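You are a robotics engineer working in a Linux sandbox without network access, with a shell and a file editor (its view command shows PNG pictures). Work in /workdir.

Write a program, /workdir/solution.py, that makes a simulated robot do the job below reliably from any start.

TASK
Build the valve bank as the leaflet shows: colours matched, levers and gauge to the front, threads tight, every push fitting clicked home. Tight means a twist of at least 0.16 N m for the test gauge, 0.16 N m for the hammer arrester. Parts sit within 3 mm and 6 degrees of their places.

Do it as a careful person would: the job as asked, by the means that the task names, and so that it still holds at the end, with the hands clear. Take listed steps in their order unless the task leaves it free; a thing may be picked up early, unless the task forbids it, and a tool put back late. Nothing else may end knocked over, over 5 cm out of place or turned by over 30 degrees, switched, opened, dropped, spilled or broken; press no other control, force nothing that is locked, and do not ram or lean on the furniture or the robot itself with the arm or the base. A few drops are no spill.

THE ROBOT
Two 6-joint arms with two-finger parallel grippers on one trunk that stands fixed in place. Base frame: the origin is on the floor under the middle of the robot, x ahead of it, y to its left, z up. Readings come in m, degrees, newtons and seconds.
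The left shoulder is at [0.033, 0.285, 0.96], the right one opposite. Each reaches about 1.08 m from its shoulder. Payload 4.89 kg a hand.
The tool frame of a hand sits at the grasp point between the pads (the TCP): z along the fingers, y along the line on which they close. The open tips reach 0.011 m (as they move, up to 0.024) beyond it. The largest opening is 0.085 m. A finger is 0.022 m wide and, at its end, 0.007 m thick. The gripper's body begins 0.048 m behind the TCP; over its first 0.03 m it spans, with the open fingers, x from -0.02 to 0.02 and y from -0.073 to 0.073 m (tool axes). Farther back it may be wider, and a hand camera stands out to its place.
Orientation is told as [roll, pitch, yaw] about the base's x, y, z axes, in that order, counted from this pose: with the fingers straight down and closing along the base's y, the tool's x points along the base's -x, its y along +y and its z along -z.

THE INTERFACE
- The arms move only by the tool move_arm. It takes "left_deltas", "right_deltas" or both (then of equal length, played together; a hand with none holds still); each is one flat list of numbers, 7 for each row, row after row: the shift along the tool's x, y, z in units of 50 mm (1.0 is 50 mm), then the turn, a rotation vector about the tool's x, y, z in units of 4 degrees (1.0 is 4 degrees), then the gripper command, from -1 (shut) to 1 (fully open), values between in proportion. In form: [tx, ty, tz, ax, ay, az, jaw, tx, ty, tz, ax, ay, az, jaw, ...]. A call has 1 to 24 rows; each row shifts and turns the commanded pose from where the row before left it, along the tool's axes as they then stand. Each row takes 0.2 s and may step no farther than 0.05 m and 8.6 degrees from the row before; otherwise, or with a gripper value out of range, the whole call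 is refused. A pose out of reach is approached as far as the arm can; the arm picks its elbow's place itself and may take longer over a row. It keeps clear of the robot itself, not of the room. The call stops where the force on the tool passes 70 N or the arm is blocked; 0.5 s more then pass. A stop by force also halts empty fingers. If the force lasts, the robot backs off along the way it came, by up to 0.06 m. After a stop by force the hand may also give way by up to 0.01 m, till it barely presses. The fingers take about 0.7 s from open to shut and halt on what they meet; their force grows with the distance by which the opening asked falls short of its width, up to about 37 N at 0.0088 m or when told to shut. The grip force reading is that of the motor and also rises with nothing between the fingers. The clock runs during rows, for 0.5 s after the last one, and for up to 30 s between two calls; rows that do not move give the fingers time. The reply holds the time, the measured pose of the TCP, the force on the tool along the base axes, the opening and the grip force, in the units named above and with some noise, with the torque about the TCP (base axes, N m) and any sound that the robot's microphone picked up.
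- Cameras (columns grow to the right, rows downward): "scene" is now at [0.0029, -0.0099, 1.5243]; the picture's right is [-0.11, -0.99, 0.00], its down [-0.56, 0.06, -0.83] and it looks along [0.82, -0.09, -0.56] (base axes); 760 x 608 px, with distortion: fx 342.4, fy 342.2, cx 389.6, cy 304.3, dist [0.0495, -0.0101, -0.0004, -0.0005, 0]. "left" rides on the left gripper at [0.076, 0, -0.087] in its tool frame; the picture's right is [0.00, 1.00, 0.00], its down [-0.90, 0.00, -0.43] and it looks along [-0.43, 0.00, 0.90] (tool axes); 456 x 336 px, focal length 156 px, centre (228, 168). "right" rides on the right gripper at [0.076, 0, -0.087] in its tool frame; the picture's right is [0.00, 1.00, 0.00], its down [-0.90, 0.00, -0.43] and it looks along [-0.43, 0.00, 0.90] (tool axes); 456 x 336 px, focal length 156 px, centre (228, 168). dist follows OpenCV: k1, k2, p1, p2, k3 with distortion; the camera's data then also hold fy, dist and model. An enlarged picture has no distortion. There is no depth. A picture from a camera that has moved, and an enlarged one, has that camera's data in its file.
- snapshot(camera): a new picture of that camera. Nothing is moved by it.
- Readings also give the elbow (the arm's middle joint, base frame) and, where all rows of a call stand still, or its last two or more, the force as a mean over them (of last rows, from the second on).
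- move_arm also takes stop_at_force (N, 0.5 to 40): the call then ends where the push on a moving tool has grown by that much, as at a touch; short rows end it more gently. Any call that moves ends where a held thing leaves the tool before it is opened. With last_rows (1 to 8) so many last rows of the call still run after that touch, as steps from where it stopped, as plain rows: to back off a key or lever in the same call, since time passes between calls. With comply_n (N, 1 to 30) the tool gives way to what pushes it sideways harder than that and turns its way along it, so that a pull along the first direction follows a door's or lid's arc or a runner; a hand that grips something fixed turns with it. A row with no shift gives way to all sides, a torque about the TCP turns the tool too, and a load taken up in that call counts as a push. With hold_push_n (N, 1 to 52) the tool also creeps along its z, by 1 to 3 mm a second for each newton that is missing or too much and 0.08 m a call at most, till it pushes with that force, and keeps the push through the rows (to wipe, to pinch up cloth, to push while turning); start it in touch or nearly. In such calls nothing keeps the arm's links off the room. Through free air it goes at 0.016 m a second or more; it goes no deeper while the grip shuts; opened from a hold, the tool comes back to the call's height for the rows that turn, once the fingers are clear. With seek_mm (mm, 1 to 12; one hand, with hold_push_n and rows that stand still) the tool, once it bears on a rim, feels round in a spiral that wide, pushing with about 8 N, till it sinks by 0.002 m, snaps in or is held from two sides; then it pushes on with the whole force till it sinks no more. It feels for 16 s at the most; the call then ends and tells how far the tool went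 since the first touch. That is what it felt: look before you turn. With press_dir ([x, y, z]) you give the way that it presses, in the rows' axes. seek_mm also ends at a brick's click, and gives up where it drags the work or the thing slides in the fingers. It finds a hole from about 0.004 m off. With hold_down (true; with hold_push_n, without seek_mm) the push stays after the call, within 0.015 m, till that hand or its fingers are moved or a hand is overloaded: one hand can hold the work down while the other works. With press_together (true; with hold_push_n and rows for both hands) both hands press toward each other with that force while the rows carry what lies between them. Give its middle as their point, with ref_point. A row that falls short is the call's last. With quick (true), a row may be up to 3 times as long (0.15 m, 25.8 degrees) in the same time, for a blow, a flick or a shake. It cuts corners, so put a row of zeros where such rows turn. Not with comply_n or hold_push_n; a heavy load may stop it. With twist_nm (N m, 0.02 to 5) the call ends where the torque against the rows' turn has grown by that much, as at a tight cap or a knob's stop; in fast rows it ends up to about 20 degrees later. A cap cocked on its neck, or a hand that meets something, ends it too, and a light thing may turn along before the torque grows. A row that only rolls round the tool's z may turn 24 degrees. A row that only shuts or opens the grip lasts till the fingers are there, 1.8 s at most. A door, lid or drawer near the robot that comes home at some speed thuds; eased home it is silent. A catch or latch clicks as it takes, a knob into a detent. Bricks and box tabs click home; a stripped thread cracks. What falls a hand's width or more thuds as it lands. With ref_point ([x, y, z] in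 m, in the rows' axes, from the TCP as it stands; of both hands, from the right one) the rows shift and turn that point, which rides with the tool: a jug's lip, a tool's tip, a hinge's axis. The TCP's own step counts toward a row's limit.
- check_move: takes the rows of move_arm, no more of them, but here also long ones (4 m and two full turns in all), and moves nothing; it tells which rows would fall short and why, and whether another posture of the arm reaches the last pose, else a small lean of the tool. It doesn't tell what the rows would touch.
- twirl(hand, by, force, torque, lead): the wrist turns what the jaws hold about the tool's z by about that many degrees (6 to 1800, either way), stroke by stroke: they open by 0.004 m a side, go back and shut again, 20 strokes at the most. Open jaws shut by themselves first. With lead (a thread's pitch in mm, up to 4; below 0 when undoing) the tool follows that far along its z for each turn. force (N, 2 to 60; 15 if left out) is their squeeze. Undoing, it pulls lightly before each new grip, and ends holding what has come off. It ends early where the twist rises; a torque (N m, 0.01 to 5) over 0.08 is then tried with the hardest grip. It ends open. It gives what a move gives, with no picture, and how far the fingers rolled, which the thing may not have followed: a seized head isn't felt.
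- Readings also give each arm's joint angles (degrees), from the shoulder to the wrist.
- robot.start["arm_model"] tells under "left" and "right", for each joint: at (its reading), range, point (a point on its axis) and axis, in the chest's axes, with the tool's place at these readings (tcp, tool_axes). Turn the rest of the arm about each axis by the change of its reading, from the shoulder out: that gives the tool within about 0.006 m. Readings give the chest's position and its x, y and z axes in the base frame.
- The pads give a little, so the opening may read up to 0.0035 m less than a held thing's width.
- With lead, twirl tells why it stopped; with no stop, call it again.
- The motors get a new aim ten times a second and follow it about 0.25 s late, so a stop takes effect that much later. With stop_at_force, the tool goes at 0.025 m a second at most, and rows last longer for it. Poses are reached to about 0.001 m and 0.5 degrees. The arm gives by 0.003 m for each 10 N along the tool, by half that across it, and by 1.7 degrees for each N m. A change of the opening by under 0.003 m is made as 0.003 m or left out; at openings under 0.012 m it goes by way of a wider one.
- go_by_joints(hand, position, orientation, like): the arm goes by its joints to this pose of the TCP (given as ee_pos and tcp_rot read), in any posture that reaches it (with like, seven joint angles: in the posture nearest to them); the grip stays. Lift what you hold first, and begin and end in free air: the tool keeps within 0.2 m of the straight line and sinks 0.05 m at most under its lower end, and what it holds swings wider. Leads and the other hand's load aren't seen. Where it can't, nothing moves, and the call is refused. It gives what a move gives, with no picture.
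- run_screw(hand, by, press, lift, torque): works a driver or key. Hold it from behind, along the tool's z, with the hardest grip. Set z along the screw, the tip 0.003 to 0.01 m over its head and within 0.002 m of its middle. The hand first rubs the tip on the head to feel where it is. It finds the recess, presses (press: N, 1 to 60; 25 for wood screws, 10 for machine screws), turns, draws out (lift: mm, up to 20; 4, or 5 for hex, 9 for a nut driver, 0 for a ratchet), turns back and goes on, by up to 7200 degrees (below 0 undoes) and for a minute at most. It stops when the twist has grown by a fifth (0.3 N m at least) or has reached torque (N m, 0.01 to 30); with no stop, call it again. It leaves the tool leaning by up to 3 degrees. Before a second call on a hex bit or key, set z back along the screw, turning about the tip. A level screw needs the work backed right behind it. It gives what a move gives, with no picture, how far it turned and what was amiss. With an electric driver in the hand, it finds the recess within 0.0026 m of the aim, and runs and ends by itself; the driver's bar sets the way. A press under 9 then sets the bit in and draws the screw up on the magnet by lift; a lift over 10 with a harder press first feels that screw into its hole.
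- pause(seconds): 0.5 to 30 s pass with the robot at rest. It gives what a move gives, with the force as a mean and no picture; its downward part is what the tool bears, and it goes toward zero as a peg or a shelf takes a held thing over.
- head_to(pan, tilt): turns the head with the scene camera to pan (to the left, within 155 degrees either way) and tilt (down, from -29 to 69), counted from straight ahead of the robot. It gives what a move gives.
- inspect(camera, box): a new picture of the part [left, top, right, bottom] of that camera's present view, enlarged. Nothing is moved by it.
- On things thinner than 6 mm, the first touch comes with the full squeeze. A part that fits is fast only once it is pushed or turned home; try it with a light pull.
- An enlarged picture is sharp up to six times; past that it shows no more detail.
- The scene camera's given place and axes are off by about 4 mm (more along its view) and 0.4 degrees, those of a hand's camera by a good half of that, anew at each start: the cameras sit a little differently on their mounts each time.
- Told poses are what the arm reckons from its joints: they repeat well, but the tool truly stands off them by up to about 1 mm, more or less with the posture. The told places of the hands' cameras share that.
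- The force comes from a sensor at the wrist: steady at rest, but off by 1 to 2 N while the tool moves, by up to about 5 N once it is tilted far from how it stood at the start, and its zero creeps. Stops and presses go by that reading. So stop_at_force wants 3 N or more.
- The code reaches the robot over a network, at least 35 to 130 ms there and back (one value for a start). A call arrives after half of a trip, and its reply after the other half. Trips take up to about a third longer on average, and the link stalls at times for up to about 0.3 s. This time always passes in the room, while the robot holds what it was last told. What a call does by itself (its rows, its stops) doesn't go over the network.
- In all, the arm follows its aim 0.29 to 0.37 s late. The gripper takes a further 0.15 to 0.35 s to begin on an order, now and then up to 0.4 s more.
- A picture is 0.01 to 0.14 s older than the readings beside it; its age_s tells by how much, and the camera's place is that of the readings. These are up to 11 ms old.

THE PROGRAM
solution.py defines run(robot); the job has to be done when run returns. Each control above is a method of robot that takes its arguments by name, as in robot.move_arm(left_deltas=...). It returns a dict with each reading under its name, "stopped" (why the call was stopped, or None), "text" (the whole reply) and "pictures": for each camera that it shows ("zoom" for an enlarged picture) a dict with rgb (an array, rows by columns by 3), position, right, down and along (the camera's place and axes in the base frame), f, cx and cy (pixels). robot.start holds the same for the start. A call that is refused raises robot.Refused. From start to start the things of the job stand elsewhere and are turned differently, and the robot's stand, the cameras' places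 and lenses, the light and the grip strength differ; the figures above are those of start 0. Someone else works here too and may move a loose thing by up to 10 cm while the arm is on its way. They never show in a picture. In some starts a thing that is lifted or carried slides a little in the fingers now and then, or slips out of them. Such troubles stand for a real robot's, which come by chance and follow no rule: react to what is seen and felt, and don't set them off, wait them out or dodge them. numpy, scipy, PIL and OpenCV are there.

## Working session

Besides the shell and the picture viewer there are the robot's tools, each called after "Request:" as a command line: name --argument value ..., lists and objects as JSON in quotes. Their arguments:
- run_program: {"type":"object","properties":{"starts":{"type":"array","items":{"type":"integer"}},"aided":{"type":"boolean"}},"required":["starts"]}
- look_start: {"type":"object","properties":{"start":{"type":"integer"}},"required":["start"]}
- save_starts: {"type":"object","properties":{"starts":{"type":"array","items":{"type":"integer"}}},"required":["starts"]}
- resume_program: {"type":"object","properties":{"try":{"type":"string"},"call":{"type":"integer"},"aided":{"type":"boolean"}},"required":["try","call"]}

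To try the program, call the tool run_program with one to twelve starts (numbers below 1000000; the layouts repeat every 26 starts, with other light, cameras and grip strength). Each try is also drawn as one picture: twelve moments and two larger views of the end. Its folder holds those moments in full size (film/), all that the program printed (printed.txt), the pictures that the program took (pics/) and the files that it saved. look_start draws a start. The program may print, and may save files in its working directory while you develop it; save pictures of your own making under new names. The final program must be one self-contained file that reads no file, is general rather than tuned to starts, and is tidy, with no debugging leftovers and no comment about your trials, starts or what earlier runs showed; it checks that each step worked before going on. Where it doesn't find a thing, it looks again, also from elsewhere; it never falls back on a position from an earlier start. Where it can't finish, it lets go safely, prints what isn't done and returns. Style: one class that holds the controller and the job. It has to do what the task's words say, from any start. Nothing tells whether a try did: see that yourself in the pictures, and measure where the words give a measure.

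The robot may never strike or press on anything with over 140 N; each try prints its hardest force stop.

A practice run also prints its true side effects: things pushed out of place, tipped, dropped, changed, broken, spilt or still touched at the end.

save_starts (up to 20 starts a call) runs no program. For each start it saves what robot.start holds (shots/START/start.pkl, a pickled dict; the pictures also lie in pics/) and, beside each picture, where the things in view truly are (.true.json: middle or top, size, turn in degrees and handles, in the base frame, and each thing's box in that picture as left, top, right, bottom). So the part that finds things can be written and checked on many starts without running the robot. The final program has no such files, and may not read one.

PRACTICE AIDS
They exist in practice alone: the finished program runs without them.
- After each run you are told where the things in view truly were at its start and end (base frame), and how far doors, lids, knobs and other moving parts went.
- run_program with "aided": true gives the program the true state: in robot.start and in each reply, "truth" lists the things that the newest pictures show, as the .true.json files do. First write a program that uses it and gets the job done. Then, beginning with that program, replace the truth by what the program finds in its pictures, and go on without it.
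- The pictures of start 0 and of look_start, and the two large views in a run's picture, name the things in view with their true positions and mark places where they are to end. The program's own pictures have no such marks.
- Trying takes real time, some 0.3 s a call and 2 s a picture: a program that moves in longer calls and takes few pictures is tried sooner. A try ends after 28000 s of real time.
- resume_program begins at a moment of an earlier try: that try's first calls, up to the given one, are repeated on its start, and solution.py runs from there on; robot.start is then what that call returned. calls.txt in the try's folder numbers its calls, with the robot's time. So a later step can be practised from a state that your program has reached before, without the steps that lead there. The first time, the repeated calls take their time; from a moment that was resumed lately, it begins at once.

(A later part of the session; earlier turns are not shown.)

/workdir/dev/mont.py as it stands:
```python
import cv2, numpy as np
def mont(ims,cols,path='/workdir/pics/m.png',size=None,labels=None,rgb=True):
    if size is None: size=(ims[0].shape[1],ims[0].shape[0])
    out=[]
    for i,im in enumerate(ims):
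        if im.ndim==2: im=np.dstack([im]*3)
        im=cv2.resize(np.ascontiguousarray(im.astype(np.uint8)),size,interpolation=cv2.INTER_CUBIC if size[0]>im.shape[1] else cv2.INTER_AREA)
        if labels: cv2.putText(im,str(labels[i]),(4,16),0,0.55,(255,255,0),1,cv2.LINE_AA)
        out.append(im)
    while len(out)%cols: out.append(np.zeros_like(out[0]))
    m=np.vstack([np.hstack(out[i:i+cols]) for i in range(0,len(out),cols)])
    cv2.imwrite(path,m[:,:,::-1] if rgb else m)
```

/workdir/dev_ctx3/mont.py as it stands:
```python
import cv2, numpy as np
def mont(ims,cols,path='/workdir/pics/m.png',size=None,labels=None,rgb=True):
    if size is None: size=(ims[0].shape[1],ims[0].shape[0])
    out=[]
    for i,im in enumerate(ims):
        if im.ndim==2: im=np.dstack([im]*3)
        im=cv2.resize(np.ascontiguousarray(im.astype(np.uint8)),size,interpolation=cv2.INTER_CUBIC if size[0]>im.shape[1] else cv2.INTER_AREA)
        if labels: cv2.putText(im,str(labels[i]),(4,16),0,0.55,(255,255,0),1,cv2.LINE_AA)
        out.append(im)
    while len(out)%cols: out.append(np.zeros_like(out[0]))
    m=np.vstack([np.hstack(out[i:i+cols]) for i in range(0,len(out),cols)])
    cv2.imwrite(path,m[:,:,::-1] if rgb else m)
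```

```bash
cd /workdir/dev && cat p8*.py lib.py u1.py sheet.py
```

```text
# ================================================================ DEV ONLY
import os, pickle, time, traceback
np.set_printoptions(precision=2, suppress=True, linewidth=200)
RESUME = None
ONLY = None
LOG = open("log.txt", "w")
B = None


def log(*a):
    print(f"[{B.robot.n:4d} {B.readings['clock']:6.1f}]", "  " * DEPTH[0], *a, file=LOG, flush=True)


DEPTH = [0]


class Tap:
    def __init__(self, robot, n=0):
        self.r, self.n, self.start, self.Refused = robot, n, robot.start, robot.Refused

    def __getattr__(self, name):
        def f(**k):
            self.n += 1
            out = getattr(self.r, name)(**k)
            if out.get("stopped") or out.get("heard"):
                log("!!", str(out.get("stopped"))[:110], "| heard", out.get("heard"))
            return out
        return f


def brief(x):
    if isinstance(x, np.ndarray) and x.shape == (4, 4):
        return f"@{np.round(x[:3, 3] * 1000, 1).tolist()} z{np.round(x[:3, 2], 2).tolist()}"
    if isinstance(x, np.ndarray):
        return str(np.round(x, 3).tolist())
    if isinstance(x, Record):
        if hasattr(x, "name"):
            return x.name + (f"@{np.round(middle_of(x) * 1000).astype(int).tolist()}t{angle(x.pose[:3, 2], Z):.0f}" if hasattr(x, "pose") else "") + (f" tr{x.trust:.2f}" if hasattr(x, "trust") else "")
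        if hasattr(x, "hand"):
            return f"<{x.hand} w{x.grasp.width * 1000:.0f} c{x.cost:.1f}" + (f" lean{angle(x.tool[:3, 2], -Z):.0f} roll{posture(x.hand, x.tool).roll:.0f} op{getattr(x, 'opening', 0) * 1000:.0f}" if hasattr(x, "tool") else "") + ">"
        return "R"
    if isinstance(x, list):
        return "[" + ", ".join(map(brief, x)) + "]"
    return str(x)[:40]


def err(a, b):
    return f"d{(b[:3, 3] - a[:3, 3]) * 1000} r{a[:3, :3] @ rotation_between(a, b)}"


def traced(name):
    f = getattr(ValveBank, name)

    def g(self, *a, **k):
        log(name, *map(brief, a))
        DEPTH[0] += 1
        try:
            return f(self, *a, **k)
        except Trouble as t:
            if not hasattr(t, "told"):
                t.told = log("TROUBLE", t)
            raise
        finally:
            DEPTH[0] -= 1
    setattr(ValveBank, name, g)


for _n in ("examine find_missing pick hand_over put_aside move_aside fetch mount press check screw_in push_in").split():
    traced(_n)


def hook(name):
    def deco(g):
        if hasattr(ValveBank, name):
            f = getattr(ValveBank, name)
            setattr(ValveBank, name, lambda *a, **k: g(f, *a, **k))
        else:
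            f = globals()[name]
            globals()[name] = lambda *a, **k: g(f, *a, **k)
    return deco


@hook("make_view")
def _(f, picture, camera):
    v = f(picture, camera)
    v.rgb, v.n = picture["rgb"], B.robot.n
    return v


def slim(v):
    return Record(**{k: x for k, x in vars(v).items() if k not in ("tone", "paints", "colour", "camera", "rgb", "blind")},
                  png=cv2.imencode(".png", v.rgb)[1], blindpng=cv2.imencode(".png", v.blind)[1], mount=v.camera.mount, grey=v.camera.grey)


def dump(tag, views, things, **more):
    os.makedirs("dbg", exist_ok=True)
    ims = []
    for v in views:
        im = v.rgb.copy()
        im[v.blind > 0] = im[v.blind > 0] * 0.8 + [0, 0, 40]
        for t in things:
            pts = outline(t.body, carry(inverse(t.pose), eye_of(v)[:3, 3]), 2 * MM)[0]
            for u in project(v, carry(t.pose, pts)):
                if np.abs(u).max() < 5000:
                    cv2.circle(im, tuple(np.round(u * 16).astype(int)), 10, (0, 255, 255), -1, cv2.LINE_AA, 4)
        ims.append(im if len(views) == 1 else cv2.resize(im, (456, 336), interpolation=cv2.INTER_AREA))
    cv2.imwrite(f"dbg/{B.robot.n:04d}_{tag}.jpg", np.hstack(ims)[:, :, ::-1])
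    pickle.dump(dict(views=[slim(v) for v in views], things=[(t.name, t.pose) for t in things], known=[(t.name, t.pose) for t in B.standing()], **more),
                open(f"dbg/{B.robot.n:04d}_{tag}.pkl", "wb"))


@hook("find_parts")
def _(f, names, views, known, area, hints=(), **k):
    t = time.process_time()
    out = f(names, views, known, area, hints, **k)
    log(f"found ({time.process_time() - t:.0f}s of {len(names)})", brief(out))
    dump("find", views, out, names=names, area=area, hints=[(h.name, h.pose) for h in hints])
    return out


@hook("plan_chain")
def _(f, starts, seat, *a):
    t = time.process_time()
    out = f(starts, seat, *a)
    log(f"plan ({time.process_time() - t:.0f}s)", brief(links_of(out)))
    return out


LASTFIT = []


@hook("fit")
def _(f, body, pose, views, *a, **k):
    out = f(body, pose, views, *a, **k)
    LASTFIT.append((body, pose, views, out))
    del LASTFIT[:-100]
    return out


def tell_fit(tag, name, ref=None, count=1):
    body, pose, views, out = max(LASTFIT[-count:], key=lambda x: x[3][1])
    log(tag, f"{out[1]:.2f}", err(pose if ref is None else ref, out[0]))
    dump(tag, views, [placed(name, body, out[0])], start=pose)


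@hook("look_at_held")
def _(f, self, hand, view):
    before = self.in_hand(hand)[0]
    LASTFIT.clear()
    grasp = self.held[hand].grasp.pose
    ok = f(self, hand, view)
    after = self.in_hand(hand)[0]
    T = inverse(self.pose(hand))
    log("held", f"{max(x[3][1] for x in LASTFIT):.2f}", "tool axes:", err(T @ before.pose, T @ after.pose), "w", self.width(hand))
    dump("held", [view], [after], tool=self.pose(hand), grasp=grasp, width=self.width(hand))
    return ok


@hook("register")
def _(f, view, things, blockers):
    out = f(view, things, blockers)
    log("register", out[:3, 3] * 1000)
    return out


@hook("take")
def _(f, self, hand, part, grasp, goal):
    tell_fit("pre", part.name)
    f(self, hand, part, grasp, goal)
    log("took", err(goal, self.pose(hand)), "w", self.width(hand), "g", self.readings[f"{hand}_finger_force"], "F", self.force(hand))


@hook("settle")
def _(f, self, hand, goal, reach=0.02):
    n = self.robot.n
    if reach != 0.02:
        tell_fit("hover", self.held[hand].name)
    f(self, hand, goal, reach)
    log("settled", self.robot.n - n, err(goal, self.pose(hand)))


HOME = [None]


@hook("push_in")
def _(f, self, hand, home, rest, limit):
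    HOME[0] = hand, home, rest
    log("push", err(home, self.pose(hand)), "F", self.force(hand) - rest)
    try:
        f(self, hand, home, rest, limit)
    finally:
        HOME[0] = None


@hook("screw_in")
def _(f, self, hand, seat, home):
    HOME[0] = hand, home, 0
    log("screw", err(home, self.pose(hand)))
    try:
        f(self, hand, seat, home)
    finally:
        HOME[0] = None


@hook("play")
def _(f, self, paths, **k):
    out = f(self, paths, **k)
    if HOME[0]:
        hand, home, rest = HOME[0]
        log(" ", err(home, self.pose(hand)), "F", self.force(hand) - rest, "M", self.readings[f"{hand}_moment"], "w", self.width(hand))
    return out


@hook("check")
def _(f, self, seat):
    SEAT[0] = seat
    try:
        return f(self, seat)
    finally:
        tell_check()


SEAT = [None]


def tell_check():
    if SEAT[0] is not None and LASTFIT:
        seat, SEAT[0] = SEAT[0], None
        n = sum(x[0] is seat.body and x[2] is LASTFIT[-1][2] for x in LASTFIT)
        if n:
            tell_fit("check", seat.name, seat.pose, n)


@hook("press")
def _(f, self, seat):
    tell_check()
    return f(self, seat)


KEEP = "opening held cameras site steps fixtures loose last_seen shifted".split()


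@hook("advance")
def _(f, self, seat):
    os.makedirs("st", exist_ok=True)
    state = {k: getattr(self, k) for k in KEEP if hasattr(self, k)}
    state["cameras"] = {n: Record(**{**vars(c), "wide": {**c.wide, "rgb": np.zeros(c.wide["rgb"].shape[:2] + (0,))}}) for n, c in self.cameras.items()}
    state["readings"] = {k: v for k, v in self.readings.items() if k != "pictures"}

    class P(pickle.Pickler):
        def persistent_id(self, o):
            return NAMES.get(id(o))
    P(open(f"st/{self.robot.n:04d}.pkl", "wb")).dump(state)
    if ONLY and kind_of(seat.name) == ONLY:
        raise KeyboardInterrupt
    return f(self, seat)


SHAPES = {**BODIES, "manifold": MANIFOLD, "rack": RACK, "holder": HOLDER, "leaflet": LEAFLET, "wall": WALL}
NAMES = {id(b): n for n, b in SHAPES.items()}


def load_state(path):
    class U(pickle.Unpickler):
        def persistent_load(self, n):
            return SHAPES[n]
    return U(open(path, "rb")).load()


def run(robot):
    global B
    t0 = time.time()
    try:
        if RESUME:
            B = ValveBank.__new__(ValveBank)
            B.__dict__.update(load_state(RESUME))
            B.robot, B.snapped = Tap(robot, int(RESUME[-8:-4])), False
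            B.readings = {**B.readings, **robot.start}
            if "EXPERIMENT" in globals():
                return EXPERIMENT(B)
            for step in B.steps:
                B.complete(step)
            B.withdraw()
        else:
            B = ValveBank(Tap(robot))
            B.build()
    except KeyboardInterrupt:
        pass
    except Exception:
        print(traceback.format_exc()[-1500:])
    print(f"calls {B.robot.n} clock {B.readings['clock']} real {time.time() - t0:.0f}")
import sys,pickle,time,os; sys.path.insert(0,'/workdir/dev')
os.environ['OMP_NUM_THREADS']='1'; os.environ['OPENBLAS_NUM_THREADS']='1'
from mont import mont
for _f in ('p1_geom','p2_arm','p3_see','p4_parts','p5_find','p6_plan'):
    if os.path.exists(f'/workdir/dev/{_f}.py'): exec(compile(open(f'/workdir/dev/{_f}.py').read(),_f,'exec'))
np.set_printoptions(precision=4,suppress=True,linewidth=170)
def cams(): return {n:Record(mount=np.eye(4),grey=None,play=[4,4,6,.4,.4,.4] if n=='scene' else [2.5,2.5,3,.25,.25,.25]) for n in ('scene','left','right')}
def load(s):
    d=pickle.load(open(f'/workdir/data/sv/{s}.pkl','rb')); C=cams()
    def mk(p,cam):
        v=make_view(p,C[cam]); v.rgb=p['rgb']; v.name=p.get('name'); v.at=p.get('at'); v.cam=cam
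        for h,T in p.get('pose',{}).items(): shade(v.blind,v,gripper(85).solids,T,3)
        return v
    D=Record(cams=C,truth=d['truth'],scene=mk(joined(d['tiles']),'scene'),cal=[mk(p,p['cam']) for p in d['cal']],looks=[mk(p,p['cam']) for p in d['looks']])
    P=d['cal'][2]['pose']['left'][:3,3]; D.rough=shift(P[0]+0.01,P[1]-0.15,0.74)
    return D
def draw(v,things,k=1,crop=None,col=(0,255,255)):
    im=cv2.resize(v.rgb,None,fx=k,fy=k,interpolation=cv2.INTER_CUBIC)
    for body,pose in things:
        pts=outline(body,carry(inverse(pose),eye_of(v)[:3,3]),2*MM)[0]
        for u in project(v,carry(pose,pts)):
            if np.abs(u).max()<5000: cv2.circle(im,tuple(np.round(((u+0.5)*k-0.5)*16).astype(int)),12,col,-1,cv2.LINE_AA,4)
    if crop is not None:
        u=project(v,crop[0])*k; w=int(crop[1]*k*v.f/np.linalg.norm(crop[0]-eye_of(v)[:3,3])); im=cv2.getRectSubPix(im,(2*w,int(1.48*w)),tuple(map(float,u)))
    return im
def dims_terms(make,P,keys,pose,view,reach,blockers=()):
    """edge terms plus jacobian wrt shape parameters"""
    body=make.cache[0]; t=edge_terms(body,pose,view,reach,blockers)
    if t is None: return None,None
    loc=carry(inverse(pose),t.points); ab=body.b-body.a
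    pts,e=outline(body,carry(inverse(pose),eye_of(view)[:3,3]),max(1.5*MM,body.half.max()/50))
    from scipy.spatial import cKDTree
    e=e[cKDTree(pts).query(loc)[1]]; al=((loc-body.a[e])*ab[e]).sum(1)/(ab[e]**2).sum(1)
    J=np.column_stack([(((b.a[e]+(b.b-b.a)[e]*al[:,None]-loc)@pose[:3,:3].T)*t.slope).sum(1)/0.01 for b in make.cache[1:]])
    return t,J
def prep(make,P,keys): make.cache=[make(P)]+[make({**P,k:P[k]+0.01}) for k in keys]
def loadc(s):
    D=load(s); D.pose,m=pickle.load(open('/workdir/data/man.pkl','rb'))[1][s]
    for k in m: D.cams[k].mount=m[k]
    return D
def ortho(v,T,xs,ys,k=2.5):
    g=np.stack(np.meshgrid(np.arange(xs[1],xs[0],-1/k),np.arange(ys[1],ys[0],-1/k),[0],indexing='ij'),-1)[:,:,0]*MM
    im=cv2.remap(v.rgb,project(v,carry(T,g)).astype(np.float32),None,cv2.INTER_CUBIC)
    for x in range(xs[0]//20*20+20,xs[1],20):
        r=int((xs[1]-x)*k); im[r,::4]=(0,255,255); cv2.putText(im,str(x),(0,r),0,0.4,(255,255,0))
    for y in range(ys[0]//20*20+20,ys[1],20):
        c=int((ys[1]-y)*k); im[::4,c]=(0,255,255); cv2.putText(im,str(y),(c,10),0,0.35,(255,255,0))
    return im
def regrey(v,pose):
    g=np.stack(np.meshgrid([-0.16,-0.13,-0.1,-0.08,0.09,0.11],np.arange(-0.45,0.2,0.01),[0]),-1).reshape(-1,3)
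    uv=project(v,carry(pose,g)).round().astype(int); uv=uv[((uv>0)&(uv<v.size)).all(1)]; return v.tone[uv[:,1],uv[:,0]]
FIX={'manifold':MANIFOLD,'rack':RACK,'holder':HOLDER,'leaflet':LEAFLET}
def loadf(s):
    D=loadc(s)
    for c in D.cams: D.cams[c].grey=np.median(np.vstack([regrey(w,D.pose) for w in [D.scene]+D.cal if w.cam==c]),0)
    D.fix=[Record(name=n,body=FIX[n],pose=p) for n,p in pickle.load(open(f'/workdir/data/fix{s}.pkl','rb'))]
    D.area=carry(D.pose,[(x,y,0) for x in (-0.197,0.42) for y in (-0.592,0.592)])
    return D
def terr(D,t):
    k=t.name.split(); c=carry(t.pose,t.body.middle)
    cs=[q for q in D.truth if 'crude' not in q and q['name'].split()[-1]==k[-1] and (len(k)==1 or q['name'].startswith(k[0]))]
    if not cs: return None,None
    q=min(cs,key=lambda q:np.linalg.norm(q['centre']-c)); return (c-q['centre'])*1000,q
SHAPES={**BODIES,**FIX,'wall':WALL}
def undump(path):
    import glob
    path=glob.glob(f'/workdir/runs/{path}*.pkl')[0] if not path.endswith('.pkl') else path
    d=pickle.load(open(path,'rb'))
    for v in d['views']:
        v.rgb=cv2.imdecode(v.png,1); v.blind=cv2.imdecode(v.blindpng,0); v.camera=Record(mount=v.mount,grey=v.grey); v.paints={}
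        v.tone=np.log(cv2.GaussianBlur(v.rgb.astype(np.float32),(0,0),0.8)+10)
    for k in ('things','known','hints'):
        if k in d: d[k]=[placed(n,SHAPES[n],p) for n,p in d[k]]
    return Record(**d)
from lib import *
import lib
D=undump('020_start0/dbg/0022_find')
f0=lib.fit
def f(body,pose,views,*a):
    o=f0(body,pose,views,*a); skin=skin_of(body); maps=[unexplained(v,skin.paints,D.known) for v in views]
    print('start',carry(pose,body.middle),'x',pose[:3,0].round(2),'->',carry(o[0],body.middle),o[0][:3,0].round(2),'%.2f'%o[1],paint_scores(body,o[0][None],views,maps).round(2)); return o
lib.fit=f
print(lib.search('gauge',BODIES['gauge'],D.views,D.known,D.area,[h.pose for h in D.hints]).trust)
print([ (v.grey, v.tone[200,230]) for v in D.views])
import sys,glob,cv2,numpy as np
# usage: sheet.py rundir cols pattern...
d,cols=sys.argv[1],int(sys.argv[2]); tiles=[]
for p in sys.argv[3:]:
    for f in sorted(glob.glob(f'/workdir/runs/{d}/dbg/{p}*.jpg')):
        im=cv2.imread(f)
        if im.shape[0]!=336: im=cv2.resize(im,(456*max(1,round(im.shape[1]/im.shape[0]*336/456)),336),interpolation=cv2.INTER_AREA)
        for i in range(0,im.shape[1],456):
            t=im[:,i:i+456].copy(); cv2.putText(t,f.split('/')[-3][4:]+' '+f.split('/')[-1][:-4],(4,16),0,0.55,(0,255,255),1,cv2.LINE_AA); tiles.append(t)
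while len(tiles)%cols: tiles.append(np.zeros_like(tiles[0]))
cv2.imwrite('/workdir/pics/m.png',np.vstack([np.hstack(tiles[i:i+cols]) for i in range(0,len(tiles),cols)]))
```

```bash
cd /workdir/runs && ls | tail -8; cat 021_start0/log.txt | head -50; echo ------; cat 022_start0/log.txt | head -60; tail -30 /workdir/solution.py
```

```text
018_start47
018_start48
018_start49
019_start50
019_start51
020_start0
021_start0
022_start0
------
    def raw(rows,**k):
        B.call("move_arm",left_deltas=[float(x) for r in rows for x in [*np.array(r[:3])/50,*np.array(r[3:])/4,-1]],**k)
    O=[0]*6
    raw([O]*5); P0=B.pose(h); C=np.eye(4)
    def step(d,still=1):
        nonlocal C
        raw([d]+[O]*still); C=C@nudge([*np.array(d[:3])*MM,*np.radians(d[3:])])
        M=inverse(P0)@B.pose(h)
        print(d,still,"err",(M[:3,3]-C[:3,3])/MM,rotation_between(C,M),"meas rot",rotation_between(np.eye(4),M),file=out)
    for ax in (3,4):
        for a in (0.3,0.3,0.3,0,0,-0.3,-0.3,-0.3,-0.3,-0.3,0,2,0,0,-2,0,0):
            d=[0]*6; d[ax]=a; step(d)
    rng=np.random.default_rng(0)
    def rows(poses): return [[*(inverse(a)@b)[:3,3]/MM,*rotation_between(a,b)] for a,b in zip(poses,poses[1:])]
    aim=P0@C
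    def go(path):
        nonlocal aim
        raw(rows([aim]+path)); aim=path[-1]
    for k in range(8):
        G=P0@nudge([*rng.normal(size=3)*0.02,*rng.normal(size=3)*0.1])
        far=shift(*rng.normal(size=2)*0.003,0.03)@G@nudge([0,0,0,*rng.normal(size=3)*0.01])
        go(line(aim,far)+[far]); print("far ",err(far,B.pose(h)),file=out)
        go(line(aim,G,0.015)+[G]); print("  V1",err(G,B.pose(h)),file=out)
        go([G,G]); print("  st",err(G,B.pose(h)),file=out)
        K=G.copy()
        for i in range(3):
            K=frame(G[:3,3]-B.pose(h)[:3,3])@K
            go([shift(0.002,0.003,0.004)@K]*2+[K,K]); print("  V3",err(G,B.pose(h)),file=out)
        E=shift(z=-0.01)@K; go(line(aim,E,0.004)); print("  dn",err(shift(z=-0.01)@G,B.pose(h)),file=out)
```

```bash
cd /workdir/runs && ls 022_start0 021_start0; cat 022_start0/*.txt | tail -70 | cut -c1-140 | head -70
```

```text
021_start0:
calls.txt
film
film.png
log.txt
printed.txt
solution.py

022_start0:
calls.txt
exp.txt
film
film.png
log.txt
printed.txt
solution.py
[0, 0, 0, 0, 0, 0] 1 err [-0.6 -0.2  0.2] [ 0.1  -0.3   0.01] meas rot [-0.5  0.6  0. ]
[0, 0, 0, 0, 0, 0] 1 err [-0.6 -0.2  0.2] [ 0.1  -0.3   0.01] meas rot [-0.5  0.6  0. ]
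[0, 0, 0, 0, -0.3, 0] 1 err [-0.6 -0.2  0.2] [ 0.1  -0.    0.01] meas rot [-0.5  0.6  0. ]
[0, 0, 0, 0, -0.3, 0] 1 err [-0.6 -0.2  0.2] [0.1 0.3 0. ] meas rot [-0.5  0.6  0. ]
[0, 0, 0, 0, -0.3, 0] 1 err [-0.5 -0.2 -0. ] [0.1 0.1 0. ] meas rot [-0.5  0.1  0. ]
[0, 0, 0, 0, -0.3, 0] 1 err [-0.4 -0.2  0.3] [ 0.1 -0.1 -0. ] meas rot [-0.5 -0.4 -0. ]
[0, 0, 0, 0, -0.3, 0] 1 err [-0.4 -0.2  0.3] [ 0.1  0.2 -0. ] meas rot [-0.5 -0.4 -0. ]
[0, 0, 0, 0, 0, 0] 1 err [-0.4 -0.2  0.3] [ 0.1  0.2 -0. ] meas rot [-0.5 -0.4 -0. ]
[0, 0, 0, 0, 2, 0] 1 err [ 0.  -0.2 -0.7] [ 0.1  -0.1   0.01] meas rot [-0.5  1.3  0. ]
[0, 0, 0, 0, 0, 0] 1 err [-0.1 -0.2 -0.6] [ 0.1  -0.1   0.01] meas rot [-0.5  1.3  0. ]
[0, 0, 0, 0, 0, 0] 1 err [-0.1 -0.2 -0.6] [ 0.1  -0.1   0.01] meas rot [-0.5  1.3  0. ]
[0, 0, 0, 0, -2, 0] 1 err [-0.4 -0.3 -0. ] [-0.   -0.2  -0.01] meas rot [-0.6 -0.8 -0. ]
[0, 0, 0, 0, 0, 0] 1 err [-0.4 -0.3 -0.1] [ 0.1  -0.2  -0.01] meas rot [-0.5 -0.8 -0. ]
[0, 0, 0, 0, 0, 0] 1 err [-0.4 -0.3 -0.1] [ 0.1  -0.2  -0.01] meas rot [-0.5 -0.8 -0. ]
far  d[-0.27  0.25 -0.11] r[0.2  0.27 0.21]
  V1 d[-0.26  0.59  0.39] r[0.32 0.04 0.05]
  st d[-0.26  0.59  0.39] r[0.32 0.14 0.06]
  V3 d[ 0.54 -0.11 -0.11] r[0.32 0.14 0.06]
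  V3 d[-0.26 -0.11  0.09] r[0.32 0.04 0.05]
  V3 d[ 0.04 -0.11 -0.11] r[0.32 0.04 0.05]
  dn d[ 0.34 -0.21  0.09] r[0.32 0.04 0.05]
far  d[0.46 0.83 0.24] r[0.04 0.29 0.05]
  V1 d[-0.09  0.97  0.64] r[ 0.13 -0.14  0.23]
  st d[-0.09  0.97  0.64] r[ 0.13 -0.14  0.23]
  V3 d[ 0.21 -0.23  0.14] r[ 0.13 -0.14  0.23]
  V3 d[ 0.11 -0.13 -0.26] r[ 0.13 -0.14  0.23]
  V3 d[ 0.21 -0.13 -0.06] r[ 0.13 -0.14  0.23]
  dn d[-0.79 -0.33  0.44] r[ 0.13 -0.14  0.23]
far  d[-0.67 -0.09  0.15] r[ 0.07 -0.06  0.19]
  V1 d[0.35 0.67 0.95] r[0.16 0.22 0.3 ]
  st d[0.45 0.67 0.95] r[0.16 0.22 0.3 ]
  V3 d[-0.85 -0.43  0.15] r[0.16 0.22 0.3 ]
  V3 d[ 0.55 -0.13 -0.65] r[0.16 0.22 0.3 ]
  V3 d[-0.15  0.27  0.35] r[0.16 0.22 0.3 ]
  dn d[0.15 0.17 0.35] r[0.17 0.12 0.29]
far  d[0.04 0.12 0.66] r[ 0.29 -0.01 -0.08]
  V1 d[0.72 0.44 0.36] r[-0.08  0.26  0.11]
  st d[0.82 0.44 0.56] r[-0.08  0.26  0.11]
  V3 d[-0.48 -0.06 -0.44] r[-0.08  0.26  0.01]
  V3 d[-0.58 -0.26  0.46] r[-0.08  0.26  0.01]
  V3 d[0.52 0.24 0.06] r[-0.08  0.26  0.01]
  dn d[ 0.42  0.24 -0.04] r[-0.08  0.26  0.01]
far  d[0.22 0.59 0.92] r[-0.11  0.04  0.35]
  V1 d[0.59 0.56 0.72] r[-0.1   0.25  0.46]
  st d[0.59 0.56 0.82] r[-0.1   0.25  0.46]
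  V3 d[-0.61  0.36  0.02] r[-0.1   0.25  0.46]
  V3 d[ 0.69 -0.64  0.02] r[-0.1   0.25  0.46]
  V3 d[-0.31  0.66 -0.48] r[-0.1   0.25  0.46]
  dn d[-0.01  0.66 -0.28] r[-0.12  0.15  0.48]
far  d[1.01 0.83 0.69] r[-0.16  0.1  -0.04]
  V1 d[0.4  0.75 0.49] r[ 0.18 -0.11  0.21]
  st d[0.5  0.85 0.69] r[ 0.18 -0.11  0.21]
  V3 d[ 0.1  -0.35 -0.11] r[ 0.18 -0.11  0.21]
  V3 d[ 0.3  -0.05  0.39] r[ 0.18 -0.11  0.21]
  V3 d[-0.7  -0.05 -0.51] r[ 0.18 -0.11  0.21]
  dn d[-0.5  -0.05 -0.31] r[ 0.18 -0.11  0.21]
far  d[0.28 0.6  0.75] r[0.21 0.14 0.14]
  V1 d[0.6  1.04 0.45] r[ 0.11 -0.09  0.36]
  st d[0.7  0.94 0.55] r[ 0.11 -0.09  0.36]
  V3 d[ 0.1  -0.36 -0.15] r[ 0.11 -0.09  0.36]
  V3 d[-0.3  -0.26  0.15] r[ 0.11 -0.09  0.36]
  V3 d[0.2  0.24 0.65] r[ 0.11 -0.09  0.36]
  dn d[0.4  0.24 0.05] r[ 0.1  -0.19  0.36]
far  d[ 0.55 -0.06  0.75] r[-0.09  0.16  0.25]
  V1 d[0.08 0.61 0.55] r[ 0.1  -0.06 -0.01]
  st d[0.08 0.51 0.65] r[ 0.1  -0.16 -0.02]
  V3 d[ 0.38  0.01 -0.25] r[ 0.1  -0.16 -0.02]
  V3 d[0.18 0.01 0.15] r[ 0.1  -0.16 -0.02]
  V3 d[ 0.18  0.01 -0.35] r[ 0.1  -0.16 -0.02]
  dn d[-0.62  0.21  0.15] r[ 0.1  -0.16 -0.02]
```

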